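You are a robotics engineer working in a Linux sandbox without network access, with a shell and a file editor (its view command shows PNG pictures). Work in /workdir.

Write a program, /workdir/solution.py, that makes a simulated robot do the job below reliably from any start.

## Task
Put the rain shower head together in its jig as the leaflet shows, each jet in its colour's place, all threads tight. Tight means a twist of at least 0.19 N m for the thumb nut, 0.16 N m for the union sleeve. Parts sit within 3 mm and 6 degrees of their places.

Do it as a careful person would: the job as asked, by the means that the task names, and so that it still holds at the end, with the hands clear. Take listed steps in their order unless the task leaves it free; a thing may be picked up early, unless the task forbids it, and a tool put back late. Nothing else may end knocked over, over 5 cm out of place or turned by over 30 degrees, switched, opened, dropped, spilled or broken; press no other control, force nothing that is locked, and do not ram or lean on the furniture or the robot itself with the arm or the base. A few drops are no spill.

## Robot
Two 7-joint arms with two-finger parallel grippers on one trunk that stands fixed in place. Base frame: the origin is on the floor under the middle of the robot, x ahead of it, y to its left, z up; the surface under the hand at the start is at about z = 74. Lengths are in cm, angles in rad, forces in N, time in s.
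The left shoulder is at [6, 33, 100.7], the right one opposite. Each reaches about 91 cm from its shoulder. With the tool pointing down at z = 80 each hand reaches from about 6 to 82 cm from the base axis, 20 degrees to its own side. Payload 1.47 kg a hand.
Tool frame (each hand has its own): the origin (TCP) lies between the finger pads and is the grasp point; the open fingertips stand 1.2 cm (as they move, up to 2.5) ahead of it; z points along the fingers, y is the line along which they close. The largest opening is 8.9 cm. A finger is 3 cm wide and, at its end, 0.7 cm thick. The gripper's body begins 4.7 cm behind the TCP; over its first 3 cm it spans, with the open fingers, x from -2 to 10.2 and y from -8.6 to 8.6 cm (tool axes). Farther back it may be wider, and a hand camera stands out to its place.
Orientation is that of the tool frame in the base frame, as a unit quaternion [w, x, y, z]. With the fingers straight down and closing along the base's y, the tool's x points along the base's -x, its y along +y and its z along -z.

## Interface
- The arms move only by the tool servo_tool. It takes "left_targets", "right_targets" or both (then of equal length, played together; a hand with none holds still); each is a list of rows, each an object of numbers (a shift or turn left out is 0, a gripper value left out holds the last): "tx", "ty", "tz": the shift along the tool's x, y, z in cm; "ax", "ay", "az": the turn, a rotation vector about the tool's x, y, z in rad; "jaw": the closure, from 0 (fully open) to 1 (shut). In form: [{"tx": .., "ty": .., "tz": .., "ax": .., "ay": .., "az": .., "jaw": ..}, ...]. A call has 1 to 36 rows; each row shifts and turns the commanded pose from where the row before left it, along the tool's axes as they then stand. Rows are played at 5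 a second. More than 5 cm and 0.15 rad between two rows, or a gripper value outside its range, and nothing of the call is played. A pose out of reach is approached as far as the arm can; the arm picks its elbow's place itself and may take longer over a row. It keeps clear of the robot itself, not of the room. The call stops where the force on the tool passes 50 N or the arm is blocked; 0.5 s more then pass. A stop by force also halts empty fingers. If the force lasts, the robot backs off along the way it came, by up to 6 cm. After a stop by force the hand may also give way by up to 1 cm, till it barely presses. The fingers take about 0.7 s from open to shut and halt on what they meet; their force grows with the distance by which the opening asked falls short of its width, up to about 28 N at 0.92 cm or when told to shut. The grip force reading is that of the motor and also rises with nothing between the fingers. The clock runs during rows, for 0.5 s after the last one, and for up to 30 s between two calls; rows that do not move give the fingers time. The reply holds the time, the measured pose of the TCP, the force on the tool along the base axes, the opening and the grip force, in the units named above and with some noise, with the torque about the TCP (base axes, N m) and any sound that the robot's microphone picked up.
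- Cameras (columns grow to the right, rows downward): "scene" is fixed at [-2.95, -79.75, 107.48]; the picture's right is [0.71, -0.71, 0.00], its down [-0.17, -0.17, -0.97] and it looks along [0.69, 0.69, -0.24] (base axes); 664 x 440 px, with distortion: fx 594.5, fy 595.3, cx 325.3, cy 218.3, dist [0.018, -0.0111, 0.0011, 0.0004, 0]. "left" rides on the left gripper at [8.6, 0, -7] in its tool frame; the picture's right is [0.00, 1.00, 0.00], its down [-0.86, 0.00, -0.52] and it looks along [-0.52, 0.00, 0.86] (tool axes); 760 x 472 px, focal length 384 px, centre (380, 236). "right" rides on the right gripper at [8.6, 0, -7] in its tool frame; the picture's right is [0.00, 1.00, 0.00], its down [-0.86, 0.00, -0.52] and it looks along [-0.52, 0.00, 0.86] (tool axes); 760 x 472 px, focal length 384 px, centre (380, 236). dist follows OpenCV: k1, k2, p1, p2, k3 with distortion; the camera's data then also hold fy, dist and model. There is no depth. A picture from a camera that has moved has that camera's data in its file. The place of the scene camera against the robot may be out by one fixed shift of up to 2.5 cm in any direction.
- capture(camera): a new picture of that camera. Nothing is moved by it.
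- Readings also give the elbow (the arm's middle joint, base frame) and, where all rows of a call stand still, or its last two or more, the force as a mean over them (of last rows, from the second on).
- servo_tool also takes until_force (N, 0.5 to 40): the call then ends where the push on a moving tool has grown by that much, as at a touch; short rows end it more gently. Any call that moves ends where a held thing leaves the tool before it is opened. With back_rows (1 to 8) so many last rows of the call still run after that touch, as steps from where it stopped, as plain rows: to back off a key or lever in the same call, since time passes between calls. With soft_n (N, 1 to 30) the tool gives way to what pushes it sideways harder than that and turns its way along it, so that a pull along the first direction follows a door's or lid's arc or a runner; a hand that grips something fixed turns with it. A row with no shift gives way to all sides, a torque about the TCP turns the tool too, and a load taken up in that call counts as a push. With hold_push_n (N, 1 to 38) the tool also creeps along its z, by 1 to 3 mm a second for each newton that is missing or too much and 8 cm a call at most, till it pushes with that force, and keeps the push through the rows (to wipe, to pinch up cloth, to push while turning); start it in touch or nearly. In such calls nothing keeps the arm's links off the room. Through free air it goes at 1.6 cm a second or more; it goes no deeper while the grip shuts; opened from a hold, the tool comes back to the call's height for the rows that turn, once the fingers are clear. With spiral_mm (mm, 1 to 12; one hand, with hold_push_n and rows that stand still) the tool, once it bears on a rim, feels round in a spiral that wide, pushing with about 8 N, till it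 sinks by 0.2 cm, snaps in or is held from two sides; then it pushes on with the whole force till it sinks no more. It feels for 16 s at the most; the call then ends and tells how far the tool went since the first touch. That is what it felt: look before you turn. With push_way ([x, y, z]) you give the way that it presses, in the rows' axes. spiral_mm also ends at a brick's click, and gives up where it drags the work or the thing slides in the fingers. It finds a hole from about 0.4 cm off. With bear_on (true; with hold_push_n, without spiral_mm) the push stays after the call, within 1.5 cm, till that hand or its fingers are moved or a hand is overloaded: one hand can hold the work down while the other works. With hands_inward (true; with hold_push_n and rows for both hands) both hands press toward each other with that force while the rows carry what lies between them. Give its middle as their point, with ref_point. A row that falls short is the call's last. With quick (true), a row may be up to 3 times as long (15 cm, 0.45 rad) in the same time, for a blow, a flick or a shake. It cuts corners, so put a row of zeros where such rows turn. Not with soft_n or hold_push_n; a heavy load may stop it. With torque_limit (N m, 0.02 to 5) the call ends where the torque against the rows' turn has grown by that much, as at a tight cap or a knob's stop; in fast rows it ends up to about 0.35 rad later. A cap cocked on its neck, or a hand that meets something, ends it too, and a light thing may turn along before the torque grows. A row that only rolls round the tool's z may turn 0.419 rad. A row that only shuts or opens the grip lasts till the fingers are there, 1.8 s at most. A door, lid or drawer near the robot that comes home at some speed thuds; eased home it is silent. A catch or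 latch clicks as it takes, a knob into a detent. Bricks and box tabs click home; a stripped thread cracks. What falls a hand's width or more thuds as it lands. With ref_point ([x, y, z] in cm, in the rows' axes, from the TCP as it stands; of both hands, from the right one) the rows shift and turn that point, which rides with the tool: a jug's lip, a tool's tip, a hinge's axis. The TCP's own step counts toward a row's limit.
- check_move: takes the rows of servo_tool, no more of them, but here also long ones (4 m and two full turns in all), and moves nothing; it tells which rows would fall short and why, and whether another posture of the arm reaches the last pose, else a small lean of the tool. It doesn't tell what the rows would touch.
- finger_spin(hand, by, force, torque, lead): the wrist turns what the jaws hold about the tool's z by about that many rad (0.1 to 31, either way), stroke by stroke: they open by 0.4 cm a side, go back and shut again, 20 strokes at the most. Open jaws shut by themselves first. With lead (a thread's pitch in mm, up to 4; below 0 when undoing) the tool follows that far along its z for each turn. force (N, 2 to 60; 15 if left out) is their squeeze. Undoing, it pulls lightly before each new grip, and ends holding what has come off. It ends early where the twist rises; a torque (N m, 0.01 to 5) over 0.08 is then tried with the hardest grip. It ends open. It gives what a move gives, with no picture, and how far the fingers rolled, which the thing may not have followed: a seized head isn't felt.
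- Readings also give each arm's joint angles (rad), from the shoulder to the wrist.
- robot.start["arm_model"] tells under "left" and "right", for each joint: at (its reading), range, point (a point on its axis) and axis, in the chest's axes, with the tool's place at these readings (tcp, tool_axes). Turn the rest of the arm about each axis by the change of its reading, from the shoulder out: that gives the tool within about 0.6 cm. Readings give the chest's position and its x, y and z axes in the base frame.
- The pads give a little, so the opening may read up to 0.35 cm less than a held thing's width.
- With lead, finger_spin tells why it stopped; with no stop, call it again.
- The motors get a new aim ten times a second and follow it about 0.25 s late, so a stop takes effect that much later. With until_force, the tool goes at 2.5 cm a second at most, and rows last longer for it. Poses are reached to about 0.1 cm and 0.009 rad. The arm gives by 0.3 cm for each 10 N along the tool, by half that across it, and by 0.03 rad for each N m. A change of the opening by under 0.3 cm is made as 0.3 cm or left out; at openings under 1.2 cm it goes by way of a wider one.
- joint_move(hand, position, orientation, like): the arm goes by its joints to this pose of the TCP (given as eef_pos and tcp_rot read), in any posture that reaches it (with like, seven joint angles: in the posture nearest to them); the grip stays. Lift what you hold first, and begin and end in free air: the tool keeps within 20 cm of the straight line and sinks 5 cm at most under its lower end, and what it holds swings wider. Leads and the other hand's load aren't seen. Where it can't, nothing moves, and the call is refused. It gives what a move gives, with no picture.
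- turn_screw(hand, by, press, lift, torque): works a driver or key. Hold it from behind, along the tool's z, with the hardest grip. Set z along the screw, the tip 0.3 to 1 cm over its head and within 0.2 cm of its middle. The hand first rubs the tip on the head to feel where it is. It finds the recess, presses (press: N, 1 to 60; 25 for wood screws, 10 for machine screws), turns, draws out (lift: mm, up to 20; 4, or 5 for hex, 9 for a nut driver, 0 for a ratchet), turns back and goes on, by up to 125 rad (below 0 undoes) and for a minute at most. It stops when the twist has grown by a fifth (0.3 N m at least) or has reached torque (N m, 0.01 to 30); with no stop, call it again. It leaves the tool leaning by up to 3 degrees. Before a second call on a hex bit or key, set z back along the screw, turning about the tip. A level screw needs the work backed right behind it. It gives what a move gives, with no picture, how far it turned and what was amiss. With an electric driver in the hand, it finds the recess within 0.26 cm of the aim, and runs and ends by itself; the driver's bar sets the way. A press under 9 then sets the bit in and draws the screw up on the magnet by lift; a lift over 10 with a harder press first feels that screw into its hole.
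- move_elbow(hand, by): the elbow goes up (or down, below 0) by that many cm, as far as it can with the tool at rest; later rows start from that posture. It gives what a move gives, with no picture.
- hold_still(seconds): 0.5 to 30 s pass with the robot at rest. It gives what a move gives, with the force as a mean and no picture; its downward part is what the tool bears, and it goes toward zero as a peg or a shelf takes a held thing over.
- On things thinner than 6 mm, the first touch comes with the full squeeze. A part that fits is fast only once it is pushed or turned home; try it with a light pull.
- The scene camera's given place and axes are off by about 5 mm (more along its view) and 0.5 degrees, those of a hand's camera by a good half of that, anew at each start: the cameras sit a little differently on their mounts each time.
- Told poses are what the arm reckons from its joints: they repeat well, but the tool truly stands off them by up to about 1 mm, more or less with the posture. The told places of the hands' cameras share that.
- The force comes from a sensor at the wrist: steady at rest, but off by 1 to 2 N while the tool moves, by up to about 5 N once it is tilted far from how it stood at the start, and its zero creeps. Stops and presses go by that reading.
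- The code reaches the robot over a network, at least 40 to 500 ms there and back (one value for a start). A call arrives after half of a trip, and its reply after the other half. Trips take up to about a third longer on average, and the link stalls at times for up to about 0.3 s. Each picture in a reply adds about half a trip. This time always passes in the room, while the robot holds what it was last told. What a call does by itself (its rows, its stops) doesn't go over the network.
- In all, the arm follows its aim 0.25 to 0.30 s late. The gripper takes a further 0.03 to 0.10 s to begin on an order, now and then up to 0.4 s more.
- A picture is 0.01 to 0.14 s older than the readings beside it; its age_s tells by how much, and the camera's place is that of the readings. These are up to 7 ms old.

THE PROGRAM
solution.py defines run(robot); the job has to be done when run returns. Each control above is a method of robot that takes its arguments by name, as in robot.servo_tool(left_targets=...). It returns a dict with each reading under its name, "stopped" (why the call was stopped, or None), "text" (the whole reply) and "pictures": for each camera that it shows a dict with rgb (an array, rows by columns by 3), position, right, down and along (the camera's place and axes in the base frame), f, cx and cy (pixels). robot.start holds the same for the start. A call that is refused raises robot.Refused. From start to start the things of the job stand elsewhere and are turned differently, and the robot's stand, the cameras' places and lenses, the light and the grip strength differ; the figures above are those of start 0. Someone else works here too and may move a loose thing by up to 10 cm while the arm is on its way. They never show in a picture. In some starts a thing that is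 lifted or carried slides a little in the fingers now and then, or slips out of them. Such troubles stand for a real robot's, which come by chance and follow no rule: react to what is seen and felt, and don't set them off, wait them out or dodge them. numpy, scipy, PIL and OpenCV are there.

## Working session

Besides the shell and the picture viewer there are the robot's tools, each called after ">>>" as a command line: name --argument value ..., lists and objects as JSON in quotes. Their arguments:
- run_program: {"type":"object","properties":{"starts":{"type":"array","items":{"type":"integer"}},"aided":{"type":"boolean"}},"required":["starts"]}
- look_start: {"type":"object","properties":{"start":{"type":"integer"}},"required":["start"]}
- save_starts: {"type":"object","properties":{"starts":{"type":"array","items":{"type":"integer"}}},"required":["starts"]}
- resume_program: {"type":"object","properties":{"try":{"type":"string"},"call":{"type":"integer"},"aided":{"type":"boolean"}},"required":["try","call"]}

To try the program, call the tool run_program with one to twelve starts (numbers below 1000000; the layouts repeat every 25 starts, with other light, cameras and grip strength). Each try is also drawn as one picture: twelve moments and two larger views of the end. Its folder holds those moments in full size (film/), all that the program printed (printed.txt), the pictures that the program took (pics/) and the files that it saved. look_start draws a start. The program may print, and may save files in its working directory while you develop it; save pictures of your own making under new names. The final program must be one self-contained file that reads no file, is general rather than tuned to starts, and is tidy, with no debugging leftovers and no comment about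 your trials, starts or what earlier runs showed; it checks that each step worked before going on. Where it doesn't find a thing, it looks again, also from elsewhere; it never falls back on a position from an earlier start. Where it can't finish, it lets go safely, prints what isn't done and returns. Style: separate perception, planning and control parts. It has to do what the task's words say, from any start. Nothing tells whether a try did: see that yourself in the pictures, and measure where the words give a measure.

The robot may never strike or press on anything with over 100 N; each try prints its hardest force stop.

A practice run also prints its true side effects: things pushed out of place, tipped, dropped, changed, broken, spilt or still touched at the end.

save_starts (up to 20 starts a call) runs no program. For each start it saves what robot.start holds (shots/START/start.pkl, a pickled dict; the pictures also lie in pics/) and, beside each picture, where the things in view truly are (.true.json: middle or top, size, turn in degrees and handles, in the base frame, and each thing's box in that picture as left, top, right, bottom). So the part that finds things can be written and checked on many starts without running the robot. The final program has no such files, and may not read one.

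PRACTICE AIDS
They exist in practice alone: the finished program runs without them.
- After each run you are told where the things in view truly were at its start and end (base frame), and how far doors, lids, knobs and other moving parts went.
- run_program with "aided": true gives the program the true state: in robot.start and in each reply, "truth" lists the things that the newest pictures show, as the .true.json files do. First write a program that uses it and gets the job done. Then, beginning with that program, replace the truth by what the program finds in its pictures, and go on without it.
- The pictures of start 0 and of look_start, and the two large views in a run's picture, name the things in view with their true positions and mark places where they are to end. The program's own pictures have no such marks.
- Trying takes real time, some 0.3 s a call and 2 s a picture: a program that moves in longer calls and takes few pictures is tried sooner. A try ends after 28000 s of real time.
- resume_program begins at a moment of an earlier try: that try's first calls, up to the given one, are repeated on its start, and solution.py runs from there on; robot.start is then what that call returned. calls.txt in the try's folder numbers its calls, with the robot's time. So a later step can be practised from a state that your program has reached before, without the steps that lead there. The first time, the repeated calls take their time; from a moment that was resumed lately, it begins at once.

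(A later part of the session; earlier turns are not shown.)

>>> run_program --starts '[116,122,147,120,103,141,124,101,105,107]' --aided true

```text
start 116: the program ran to its end; ended at 1801 s after 981 calls; force stops 0; side effects: none; picture: runs/023_start116/film.png
truly, at the start (base frame, cm): rain jet middle [51.2, 0.7, 75.0], turned 94.0 degrees; mist jet middle [60.5, 21.2, 75.0], turned -17.0 degrees; rain jet middle [50.7, -26.9, 75.0], turned 27.0 degrees; mist jet middle [54.5, 35.3, 75.0], turned -1.0 degrees; massage jet middle [57.6, -4.1, 75.0], turned 105.0 degrees; mist jet middle [51.3, 28.4, 75.0], turned -55.0 degrees; mist jet middle [73.5, 33.1, 75.0], turned 157.0 degrees; rain jet middle [60.4, 13.0, 75.0], turned -94.0 degrees; seal frame middle [72.3, -32.4, 74.8], turned 1.0 degrees; back cover middle [76.0, 17.3, 75.9], turned -113.0 degrees; flow limiter middle [57.0, -45.6, 74.8], turned 136.0 degrees; ball joint middle [59.8, -31.3, 76.3], turned 3.0 degrees; inlet filter middle [76.0, -62.5, 75.0], turned 142.0 degrees; thumb nut middle [56.3, -20.5, 74.8], turned 14.0 degrees; thumb nut middle [82.4, -20.9, 74.8], turned 2.0 degrees; thumb nut middle [63.1, -21.7, 74.8], turned -13.0 degrees
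truly, at the end (base frame, cm): back cover middle [71.7, -8.0, 77.4], turned 180.0 degrees; ball joint middle [71.9, -8.0, 82.0], turned 19.0 degrees; inlet filter middle [71.9, -8.0, 84.2], turned -173.0 degrees; thumb nut middle [78.0, -1.7, 77.6], turned -87.0 degrees; thumb nut middle [65.4, -1.7, 77.6], turned -113.0 degrees; thumb nut middle [65.4, -14.3, 77.6], turned 168.0 degrees; thumb nut middle [78.0, -14.3, 77.6], turned -140.0 degrees; union sleeve middle [71.7, -8.0, 80.3], turned -180.0 degrees; fittings block middle [70.8, -49.0, 74.8], turned -90.0 degrees
left 0 real 2458

start 122: the program ran to its end; ended at 2065 s after 947 calls; force stops 0; side effects: none; picture: runs/023_start122/film.png
truly, at the start (base frame, cm): rain jet middle [45.7, 6.0, 75.0], turned 175.0 degrees; mist jet middle [48.6, 17.5, 75.0], turned 115.0 degrees; rain jet middle [48.3, -4.7, 75.0], turned -67.0 degrees; mist jet middle [52.2, 28.6, 75.0], turned 19.0 degrees; massage jet middle [45.8, 43.4, 75.0], turned 180.0 degrees; mist jet middle [46.3, 24.8, 75.0], turned -162.0 degrees; rain jet middle [50.6, 3.4, 75.0], turned 20.0 degrees; mist jet middle [52.0, 41.8, 75.0], turned -76.0 degrees; rain jet middle [45.9, -33.2, 75.0], turned 36.0 degrees; seal frame middle [68.1, -26.5, 74.8], turned -95.0 degrees; back cover middle [70.0, 25.1, 75.9], turned -152.0 degrees; flow limiter middle [69.7, -11.8, 74.8], turned -158.0 degrees; ball joint middle [52.7, -37.4, 76.3], turned -121.0 degrees; inlet filter middle [78.9, -44.0, 75.0], turned 47.0 degrees; thumb nut middle [46.9, -18.6, 74.8], turned -17.0 degrees; thumb nut middle [48.0, -40.0, 74.8], turned 25.0 degrees
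truly, at the end (base frame, cm): back cover middle [66.8, 1.9, 77.4], turned 180.0 degrees; ball joint middle [66.9, 2.0, 82.0], turned -94.0 degrees; inlet filter middle [67.0, 2.0, 84.2], turned 99.0 degrees; thumb nut middle [60.5, 8.4, 77.6], turned -171.0 degrees; thumb nut middle [73.0, -4.3, 77.6], turned -119.0 degrees; thumb nut middle [60.4, -4.2, 77.6], turned -85.0 degrees; thumb nut middle [73.1, 8.3, 77.6], turned 103.0 degrees; union sleeve middle [66.8, 1.9, 80.3], turned 95.0 degrees; fittings block middle [65.8, -39.0, 74.8], turned -90.0 degrees
left 0 real 2366

start 147: the program ran to its end; ended at 1626 s after 861 calls; force stops 0; side effects: none; picture: runs/023_start147/film.png
truly, at the start (base frame, cm): rain jet middle [45.7, 6.0, 75.0], turned 175.0 degrees; mist jet middle [48.6, 17.5, 75.0], turned 115.0 degrees; rain jet middle [48.3, -4.7, 75.0], turned -67.0 degrees; mist jet middle [52.2, 28.6, 75.0], turned 19.0 degrees; massage jet middle [45.8, 43.3, 75.0], turned 180.0 degrees; mist jet middle [46.3, 24.8, 75.0], turned -162.0 degrees; rain jet middle [50.6, 3.4, 75.0], turned 20.0 degrees; mist jet middle [52.0, 41.8, 75.0], turned -76.0 degrees; rain jet middle [45.8, -33.2, 75.0], turned 36.0 degrees; seal frame middle [68.1, -26.5, 74.8], turned -95.0 degrees; back cover middle [70.0, 25.1, 75.9], turned -152.0 degrees; flow limiter middle [69.6, -11.9, 74.8], turned -158.0 degrees; ball joint middle [52.7, -37.4, 76.3], turned -121.0 degrees; inlet filter middle [78.9, -44.0, 75.0], turned 47.0 degrees; thumb nut middle [46.9, -18.6, 74.8], turned -17.0 degrees; thumb nut middle [48.0, -40.0, 74.8], turned 25.0 degrees
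truly, at the end (base frame, cm): back cover middle [66.7, 2.1, 77.4], turned 180.0 degrees; ball joint middle [66.8, 2.2, 82.0], turned -92.0 degrees; inlet filter middle [66.9, 2.2, 84.2], turned 100.0 degrees; thumb nut middle [60.4, 8.3, 77.6], turned 176.0 degrees; thumb nut middle [73.0, -4.3, 77.6], turned -108.0 degrees; thumb nut middle [60.4, -4.3, 77.6], turned -84.0 degrees; thumb nut middle [73.0, 8.3, 77.6], turned 119.0 degrees; union sleeve middle [66.7, 2.1, 80.3], turned 100.0 degrees; fittings block middle [65.8, -39.0, 74.8], turned -90.0 degrees
left 0 real 2186

start 120: the program ran to its end; ended at 1415 s after 745 calls; force stops 0; side effects: none; picture: runs/023_start120/film.png
truly, at the start (base frame, cm): rain jet middle [53.2, 15.0, 75.0], turned 164.0 degrees; mist jet middle [38.8, 23.1, 75.0], turned 7.0 degrees; rain jet middle [46.8, 17.9, 75.0], turned 80.0 degrees; mist jet middle [48.1, -1.8, 75.0], turned -35.0 degrees; massage jet middle [36.1, 35.6, 75.0], turned -116.0 degrees; mist jet middle [60.1, 14.6, 75.0], turned 27.0 degrees; rain jet middle [42.0, 6.4, 75.0], turned -139.0 degrees; mist jet middle [71.2, 22.9, 75.0], turned 176.0 degrees; rain jet middle [47.0, -17.4, 75.0], turned -167.0 degrees; seal frame middle [62.3, -22.9, 74.8], turned -94.0 degrees; back cover middle [58.9, 30.2, 75.9], turned -173.0 degrees; flow limiter middle [44.6, -28.1, 74.8], turned 111.0 degrees; ball joint middle [67.1, -45.2, 76.3], turned -160.0 degrees; inlet filter middle [80.9, -25.5, 75.0], turned -77.0 degrees; thumb nut middle [47.5, 7.8, 74.8], turned 80.0 degrees; thumb nut middle [58.4, -49.9, 74.8], turned 77.0 degrees
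truly, at the end (base frame, cm): back cover middle [61.7, 2.1, 77.4], turned 179.0 degrees; ball joint middle [61.7, 2.1, 82.0], turned -115.0 degrees; inlet filter middle [61.8, 2.1, 84.2], turned -36.0 degrees; thumb nut middle [68.1, 8.3, 77.6], turned -84.0 degrees; thumb nut middle [68.0, -4.3, 77.6], turned -63.0 degrees; thumb nut middle [55.5, 8.4, 77.6], turned -133.0 degrees; thumb nut middle [55.4, -4.2, 77.6], turned 48.0 degrees; union sleeve middle [61.7, 2.1, 80.3], turned -68.0 degrees; fittings block middle [60.8, -39.0, 74.8], turned -90.0 degrees
left 0 real 1739

start 103: the program ran to its end; ended at 2104 s after 1087 calls; force stops 0; side effects: none; picture: runs/023_start103/film.png
truly, at the start (base frame, cm): rain jet middle [49.9, 25.9, 75.0], turned 66.0 degrees; mist jet middle [49.8, 32.6, 75.0], turned -87.0 degrees; rain jet middle [43.5, -5.2, 75.0], turned 165.0 degrees; mist jet middle [46.3, 4.6, 75.0], turned -82.0 degrees; massage jet middle [46.9, 13.7, 75.0], turned -37.0 degrees; mist jet middle [47.6, 20.0, 75.0], turned -96.0 degrees; rain jet middle [55.7, 44.6, 75.0], turned 17.0 degrees; mist jet middle [40.9, 29.5, 75.0], turned 50.0 degrees; rain jet middle [58.0, -12.0, 75.0], turned -170.0 degrees; seal frame middle [62.9, -26.4, 74.8], turned -95.0 degrees; back cover middle [63.5, 25.6, 75.9], turned 84.0 degrees; flow limiter middle [50.7, -18.6, 74.8], turned -171.0 degrees; ball joint middle [66.3, -50.3, 75.0], turned 176.0 degrees; inlet filter middle [42.0, -31.4, 75.0], turned -110.0 degrees; thumb nut middle [69.4, -13.7, 74.8], turned 147.0 degrees; thumb nut middle [48.6, -6.4, 74.8], turned -48.0 degrees
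truly, at the end (base frame, cm): back cover middle [61.7, 2.1, 77.5], turned 89.0 degrees; ball joint middle [61.8, 2.1, 82.0], turned -87.0 degrees; inlet filter middle [61.8, 2.1, 84.3], turned -82.0 degrees; thumb nut middle [55.4, -4.3, 77.6], turned -19.0 degrees; thumb nut middle [68.0, 8.3, 77.6], turned 143.0 degrees; thumb nut middle [55.4, 8.3, 77.6], turned 21.0 degrees; thumb nut middle [68.0, -4.3, 77.6], turned -33.0 degrees; union sleeve middle [61.7, 2.1, 80.3], turned 136.0 degrees; fittings block middle [67.4, -42.4, 74.8], turned -101.0 degrees
left 0 real 2372

start 141: the program ran to its end; ended at 1939 s after 1049 calls; force stops 0; side effects: none; picture: runs/023_start141/film.png
truly, at the start (base frame, cm): rain jet middle [51.2, 0.7, 75.0], turned 94.0 degrees; mist jet middle [60.5, 21.2, 75.0], turned -17.0 degrees; rain jet middle [50.7, -26.9, 75.0], turned 27.0 degrees; mist jet middle [54.5, 35.3, 75.0], turned -1.0 degrees; massage jet middle [57.6, -4.1, 75.0], turned 105.0 degrees; mist jet middle [51.3, 28.4, 75.0], turned -55.0 degrees; rain jet middle [73.4, 40.0, 75.0], turned 128.0 degrees; mist jet middle [73.5, 33.1, 75.0], turned 157.0 degrees; rain jet middle [60.4, 13.0, 75.0], turned -94.0 degrees; seal frame middle [72.3, -32.4, 74.8], turned 1.0 degrees; back cover middle [76.0, 17.3, 75.9], turned -113.0 degrees; flow limiter middle [57.0, -45.6, 74.8], turned 136.0 degrees; ball joint middle [59.8, -31.3, 76.3], turned 3.0 degrees; inlet filter middle [76.0, -62.5, 75.0], turned 142.0 degrees; thumb nut middle [56.3, -20.5, 74.8], turned 14.0 degrees; thumb nut middle [82.4, -20.9, 74.8], turned 2.0 degrees
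truly, at the end (base frame, cm): back cover middle [71.8, -8.0, 77.4], turned 180.0 degrees; ball joint middle [71.9, -8.0, 82.0], turned 18.0 degrees; inlet filter middle [71.9, -8.0, 84.2], turned -174.0 degrees; thumb nut middle [78.0, -1.8, 77.6], turned -146.0 degrees; thumb nut middle [65.4, -1.7, 77.6], turned -150.0 degrees; thumb nut middle [65.4, -14.3, 77.6], turned -169.0 degrees; thumb nut middle [78.0, -14.4, 77.6], turned -134.0 degrees; union sleeve middle [71.8, -8.0, 80.3], turned -171.0 degrees; fittings block middle [70.8, -49.0, 74.8], turned -90.0 degrees
left 0 real 2609

start 124: the program ran to its end; ended at 1873 s after 1015 calls; force stops 0; side effects: none; picture: runs/023_start124/film.png
truly, at the start (base frame, cm): rain jet middle [61.5, 53.6, 75.0], turned 153.0 degrees; mist jet middle [52.6, 27.7, 75.0], turned 83.0 degrees; rain jet middle [61.3, -20.1, 75.0], turned 171.0 degrees; mist jet middle [59.7, 25.7, 75.0], turned 109.0 degrees; massage jet middle [51.1, 39.9, 75.0], turned 82.0 degrees; mist jet middle [58.3, 16.0, 75.0], turned -35.0 degrees; rain jet middle [50.4, 6.3, 75.0], turned 122.0 degrees; mist jet middle [58.9, 35.4, 75.0], turned -179.0 degrees; rain jet middle [59.4, -7.2, 75.0], turned -179.0 degrees; seal frame middle [75.0, -19.4, 74.8], turned -163.0 degrees; back cover middle [72.4, 31.9, 75.9], turned 2.0 degrees; flow limiter middle [54.8, -2.3, 74.8], turned 169.0 degrees; ball joint middle [57.4, -30.7, 76.3], turned -68.0 degrees; inlet filter middle [49.8, -18.8, 75.0], turned 152.0 degrees; thumb nut middle [66.6, -6.5, 74.8], turned 123.0 degrees; thumb nut middle [52.6, -27.1, 74.8], turned 55.0 degrees
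truly, at the end (base frame, cm): back cover middle [71.7, 7.1, 77.4], turned 0.0 degrees; ball joint middle [71.8, 7.1, 82.0], turned -39.0 degrees; inlet filter middle [71.8, 7.2, 84.2], turned -178.0 degrees; thumb nut middle [65.5, 13.4, 77.6], turned -8.0 degrees; thumb nut middle [78.0, 0.7, 77.6], turned -91.0 degrees; thumb nut middle [78.1, 13.3, 77.6], turned 96.0 degrees; thumb nut middle [65.4, 0.8, 77.6], turned -19.0 degrees; union sleeve middle [71.7, 7.1, 80.3], turned -180.0 degrees; fittings block middle [70.8, -34.0, 74.8], turned -90.0 degrees
left 0 real 2629

start 101: the program ran to its end; ended at 1765 s after 728 calls; force stops 0; side effects: none; picture: runs/023_start101/film.png
truly, at the start (base frame, cm): rain jet middle [74.2, 5.6, 75.0], turned -93.0 degrees; mist jet middle [54.8, 30.8, 75.0], turned 106.0 degrees; rain jet middle [44.8, -39.4, 75.0], turned -173.0 degrees; mist jet middle [45.7, 10.8, 75.0], turned -46.0 degrees; massage jet middle [52.4, 23.3, 75.0], turned 102.0 degrees; mist jet middle [52.3, -14.0, 75.0], turned -163.0 degrees; rain jet middle [46.2, -9.6, 75.0], turned 66.0 degrees; mist jet middle [46.4, 19.2, 75.0], turned -10.0 degrees; rain jet middle [48.6, -21.5, 75.0], turned 92.0 degrees; seal frame middle [65.4, -28.6, 74.8], turned -170.0 degrees; back cover middle [67.1, 19.8, 75.9], turned -83.0 degrees; flow limiter middle [53.3, -56.8, 74.8], turned -138.0 degrees; ball joint middle [53.4, -37.9, 76.3], turned 135.0 degrees; inlet filter middle [78.2, -26.4, 75.0], turned 31.0 degrees; thumb nut middle [65.4, -41.5, 74.8], turned -166.0 degrees; thumb nut middle [50.7, -27.9, 74.8], turned 4.0 degrees
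truly, at the end (base frame, cm): rain jet middle [71.0, -3.7, 75.5], turned -82.0 degrees; mist jet middle [66.9, -3.7, 75.5], turned 82.0 degrees; mist jet middle [62.6, -8.0, 75.5], turned -63.0 degrees; massage jet middle [66.9, -7.9, 75.5], turned 85.0 degrees; mist jet middle [66.9, -12.2, 75.5], turned -147.0 degrees; rain jet middle [62.7, -3.7, 75.5], turned -97.0 degrees; mist jet middle [71.1, -8.0, 75.5], turned -52.0 degrees; rain jet middle [71.0, -12.1, 75.5], turned -8.0 degrees; seal frame middle [87.7, -60.0, 74.8], turned 150.0 degrees; back cover middle [67.1, 19.8, 75.9], turned -83.0 degrees; flow limiter middle [53.3, -56.8, 74.8], turned -138.0 degrees; ball joint middle [53.4, -37.9, 76.3], turned 135.0 degrees; inlet filter middle [78.2, -26.4, 75.0], turned 31.0 degrees; thumb nut middle [65.4, -41.5, 74.8], turned -166.0 degrees; thumb nut middle [50.7, -27.9, 74.8], turned 4.0 degrees; thumb nut middle [51.1, 1.2, 74.8], turned 58.0 degrees
left 10 real 1681

start 105: the program ran to its end; ended at 1669 s after 818 calls; force stops 0; side effects: none; picture: runs/023_start105/film.png
truly, at the start (base frame, cm): rain jet middle [50.1, 32.4, 75.0], turned -2.0 degrees; mist jet middle [54.6, 6.2, 75.0], turned 14.0 degrees; rain jet middle [70.2, 5.8, 75.0], turned 153.0 degrees; mist jet middle [46.8, -15.4, 75.0], turned -61.0 degrees; massage jet middle [52.2, 23.9, 75.0], turned 0.0 degrees; mist jet middle [76.5, 7.7, 75.0], turned 76.0 degrees; rain jet middle [67.3, 22.9, 75.0], turned 146.0 degrees; mist jet middle [59.2, 17.2, 75.0], turned -145.0 degrees; rain jet middle [48.1, 4.9, 75.0], turned -172.0 degrees; seal frame middle [68.2, -31.9, 74.8], turned -10.0 degrees; back cover middle [81.5, 23.8, 75.9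], turned 9.0 degrees; flow limiter middle [88.1, -46.0, 74.8], turned 124.0 degrees; ball joint middle [71.3, -56.9, 76.3], turned 135.0 degrees; inlet filter middle [48.4, -39.4, 75.0], turned 180.0 degrees; thumb nut middle [50.4, -8.8, 74.8], turned -167.0 degrees; thumb nut middle [45.6, -2.7, 74.8], turned -28.0 degrees
truly, at the end (base frame, cm): back cover middle [66.7, -8.0, 77.4], turned 0.0 degrees; ball joint middle [66.7, -8.1, 82.0], turned 177.0 degrees; inlet filter middle [66.8, -8.0, 84.2], turned -146.0 degrees; thumb nut middle [60.4, -1.8, 77.6], turned -1.0 degrees; thumb nut middle [73.0, -1.8, 77.6], turned 145.0 degrees; thumb nut middle [73.0, -14.4, 77.6], turned 126.0 degrees; thumb nut middle [60.4, -14.4, 77.6], turned -19.0 degrees; union sleeve middle [66.7, -8.0, 80.3], turned -7.0 degrees; fittings block middle [65.8, -49.0, 74.8], turned -90.0 degrees
left 0 real 2304

start 107: the program ran to its end; ended at 1786 s after 981 calls; force stops 0; side effects: none; picture: runs/023_start107/film.png
truly, at the start (base frame, cm): rain jet middle [45.2, 27.0, 75.0], turned -144.0 degrees; mist jet middle [51.6, 40.8, 75.0], turned 87.0 degrees; rain jet middle [49.5, -27.8, 75.0], turned -142.0 degrees; mist jet middle [43.6, 39.6, 75.0], turned -12.0 degrees; massage jet middle [50.1, 5.0, 75.0], turned 22.0 degrees; mist jet middle [38.2, 40.1, 75.0], turned 158.0 degrees; rain jet middle [45.5, 34.4, 75.0], turned 93.0 degrees; mist jet middle [43.8, 10.8, 75.0], turned -86.0 degrees; rain jet middle [56.2, 18.1, 75.0], turned 103.0 degrees; seal frame middle [62.6, -18.1, 74.8], turned 16.0 degrees; back cover middle [65.4, 39.3, 75.9], turned -171.0 degrees; flow limiter middle [47.6, -7.3, 74.8], turned 24.0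 degrees; ball joint middle [55.9, -5.2, 76.3], turned -30.0 degrees; inlet filter middle [44.1, -23.2, 75.0], turned 139.0 degrees; thumb nut middle [43.9, 20.5, 74.8], turned 3.0 degrees; thumb nut middle [44.1, -38.9, 74.8], turned 26.0 degrees
truly, at the end (base frame, cm): back cover middle [61.7, 7.1, 77.4], turned 180.0 degrees; ball joint middle [61.8, 7.1, 82.0], turned -30.0 degrees; inlet filter middle [61.8, 7.1, 84.2], turned 152.0 degrees; thumb nut middle [68.0, 13.3, 77.6], turned -146.0 degrees; thumb nut middle [68.0, 0.7, 77.6], turned -139.0 degrees; thumb nut middle [55.4, 13.3, 77.6], turned -9.0 degrees; thumb nut middle [55.4, 0.7, 77.6], turned 143.0 degrees; union sleeve middle [61.7, 7.1, 80.3], turned 107.0 degrees; fittings block middle [60.8, -34.0, 74.8], turned -90.0 degrees
left 0 real 2362
```

```bash
cd /workdir; python3 dev/ev.py 023
```

```text
== 101 9 fitted oor1 #91 rain SLIP right (k2 z6.0 t0 .88) rg r [90 0>30 0] (k3 z5.0 t0 .93) #189 massage slid (k4 z5.0 t0 .93) #213 massage moved (k6 z5.0 t0 .96) #285 rain SLIP right (k8 z6.5 t1 .81) rg r [45 0>30 0] (k9 z5.0 t0 .92) #401 seal SLIP right (k11 z5.5 t6 .96) rg r [-2 54>-60 54] (k12 z4.8 t0 .97) rg r [-60 54>-60 54] (k13 z4.8 t0 .97) rg r [30 54>0 54] (k14 z4.8 t0 .96) rg r [0 54>0 54] (k15 z4.8 t0 .97) rg r [0 54>0 54] (k16 z4.8 t0 .97) rg r [0 54>30 54] (k17 z4.8 t0 .97) rg r [-60 42>-30 42] (k18 z4.8 t0 .97) rg r [-30 54>-30 54] (k19 z4.8 t1 .97) rg r [-30 54>-30 54] (k20 z4.8 t0 .97) rg r [-30 54>-60 54] (k21 z4.8 t0 .97) rg r [30 42>30 42] (k22 z4.8 t0 .97) rg r [-60 54>-60 54] (k23 z4.8 t0 .97) rg r [30 54>30 54] (k24 z4.8 t0 .97) rg r [-60 42>-60 42] (k25 z4.8 t0 .97) rg r [-61 54>-30 54] (k26 z4.8 t0 .97) #725 Stopped gave up on the seal. Not done seal, cov, nut, nut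, nut, nut, lim, ball, slv, flt
== 103 19 fitted oor3 (k2 z5.0 t96 .69) T49[.41] T56[.03 .12 .13 .27] T44[.03 .03 .22 .41] #519 nut SLIP right (k4 z4.7 t179 .77) rg r [40 54>90 -23] (k5 z5.2 t90 .43) rg r [92 54>60 -16] (k6 z4.7 t1 .89) T44[.01 .03 .02 .03 .02 .25] fit r [-100 -28>45 68] (k7 none) (k9 none) (k11 z7.8 t96 .62) nudge l [-30 0>-30 0] (k12 z7.8 t96 .66) nudge l [-60 0>-60 0] (k13 z7.8 t96 .64) nudge l [-30 15>-30 15] (k14 z7.8 t96 .60) nudge l [0 15>0 15] (k15 z7.8 t95 .65) nudge l [30 0>30 0] (k16 z7.8 t96 .59) nudge l [-60 15>-60 15] (k17 z7.8 t96 .61) nudge l [30 30>30 30] (k18 z7.8 t96 .60) nudge l [-30 30>-30 30] (k19 z7.8 t96 .62) nudge l [30 0>30 0] (k20 z7.8 t96 .58) nudge r [90 15>90 15] (k21 z7.8 t95 .65) nudge l [0 0>0 0] (k22 z7.8 t96 .66) nudge l [-60 30>-60 30] (k23 z5.0 t96 .69) fit l [-116 -20>-105 76] T24[.36] #1059 RE 0 .01=.23 #1074 RE 1 .01=.08 .04=.07 .06=.06 .07=.07 .10=.05 .12=.03 .14=-.05 #1083 RE 4 .00=.50
== 105 19 fitted oor1 T40[.03 .03 .03 .03 .03 .10 .34] T51[.02 .33] T51[.04 .38] T50[.04 .04 .01 .35] #693 slv it doesn't go in (k1 z5.8 t0 .62) T18[.04 .27] #798 RE 0 .01=.26 #806 RE 1 .01=.35 #814 RE 4 .01=.27
== 107 19 fitted oor1 T40[.03 .25] #333 nut SLIP left (k2 none) (k3 none) (k4 none) (k6 z4.7 t0 .87) T53[.03 .42] T42[.02 .03 .29] #552 nut SLIP right (k8 z4.7 t0 .89) T52[.04 .03 .04 .02 .02 .04 .03 .03 .04 .02 .03 .02 .02 .03 .03 .02 .02 .29] T19[.03 .05 .3] #954 RE 0 .02=.03 .04=-.00 .06=.01 .08=-.00 .10=.02 .13=-.01 .15=.03 #968 RE 1 .02=-.18 .04=-.05 .07=-.07 .08=-.10 .10=.05 .12=.20 #977 RE 4 .01=.30
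== 116 19 fitted oor1 #163 rain NOHOLD (k2 z5.0 t0 .82) T45[.00 .04 .03 .03 .08 .05 .03 .30] T41[.02 .03 .38] T43[.03 .12 .34] T44[.04 .0 .04 .03 .03 .01 .02 .03 .04 .03 .03 .03 .27] (k3 z0.7 t0 .53) T20[.48] #954 RE 0 .01=.02 .04=.03 .05=.02 .07=.03 .09=.03 .11=.02 .13=.04 #969 RE 1 .02=.02 .04=-.01 .05=.02 .07=.02 .10=.01 .12=.00 .14=.00 #977 RE 4 .02=.23
== 120 19 fitted oor1 #246 cov moved (k2 z4.6 t0 .87) T45[.03 .14 .36] T41[.03 .02 .02 .02 .44] T41[.02 .03 .03 .35] T42[.02 .4] (k3 z0.7 t0 .48) T18[.21] #723 RE 0 .02=.18 .03=.30 #732 RE 1 .01=.39 #741 RE 4 .01=.21
== 122 19 fitted oor2 #204 rain NOHOLD (k2 z5.0 t0 .92) #264 seal SLIP right (k4 z4.7 t0 .96) #325 cov SLIP left (k6 z5.4 t4 .93) rg l [-9 1>0 0] (k7 z4.6 t0 .90) #381 cov SLIP left (k9 z4.7 t0 .90) T42[.02 .03 .02 .36] T42[.02 .02 .03 .31] T43[.3] T45[.18 .32] #742 lim moved (k11 z5.0 t59 .57) nudge r [0 0>0 0] (k12 z4.8 t0 .80) T28[.04 .03 .03 .52] #919 RE 0 .01=.28 #928 RE 1 .01=.33 #943 RE 4 .01=.14 .04=.16 .06=.15 .08=.12 .09=.07 .12=.05 .13=.07
== 124 19 fitted oor2 #93 rain slid (k1 z5.0 t0 .64 BAD[-0.74, -4.69, -0.01]t0) #121 rain moved (k3 z5.0 t0 .93) T44[.02 .03 .04 .02 .38] T44[.02 .04 .04 .02 .43] T59[.04 .03 .13 .31] T46[.02 .01 .03 .01 .02 .03 .01 .01 .03 .21 .18 .06 .36] T29[.59] #990 RE 0 .02=.05 .03=.03 .06=.05 .08=.04 .10=.04 .12=.03 .13=.02 #1003 RE 1 .02=.04 .03=.04 .06=.05 .07=.03 .10=.06 .10=.32 #1011 RE 4 .00=.45
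== 141 19 fitted oor1 #54 rain SLIP left (k2 z6.3 t1 .89) #162 massage slid (k3 z5.0 t0 .93) T44[.02 .05 .01 .05 .02 .03 .02 .04 .04 .01 .19 .28] T62[.23 .22 .07] #617 nut it doesn't come tight T37[.25] T50[.03 .12 .18 .22 .31] T46[.03 .05 .02 .02 .03 .2 .25] T20[.27] #1020 RE 0 .01=.20 #1035 RE 1 .02=-.05 .04=-.06 .06=-.07 .08=-.21 .10=.08 .11=.07 .14=.24 #1045 RE 4 .02=.01 .04=.15 .06=.23
== 147 19 fitted oor1 #62 rain slid (k1 z5.0 t0 .91) nudge l [0 0>0 0] (k2 z5.8 t0 .91) T41[.04 .02 .05 .03 .02 .21 .28] T42[.03 .03 .02 .02 .14 .38] T45[.02 .00 .29] T42[.04 .41] T18[.02 .02 .32] #832 RE 0 .02=.03 .03=-.01 .06=.02 .08=.02 .10=-.07 .12=.01 .14=-.06 #845 RE 1 .03=-.09 .04=-.08 .06=.05 .08=.13 .09=.22 #857 RE 4 .02=.08 .04=.08 .05=.18 .07=.30
```

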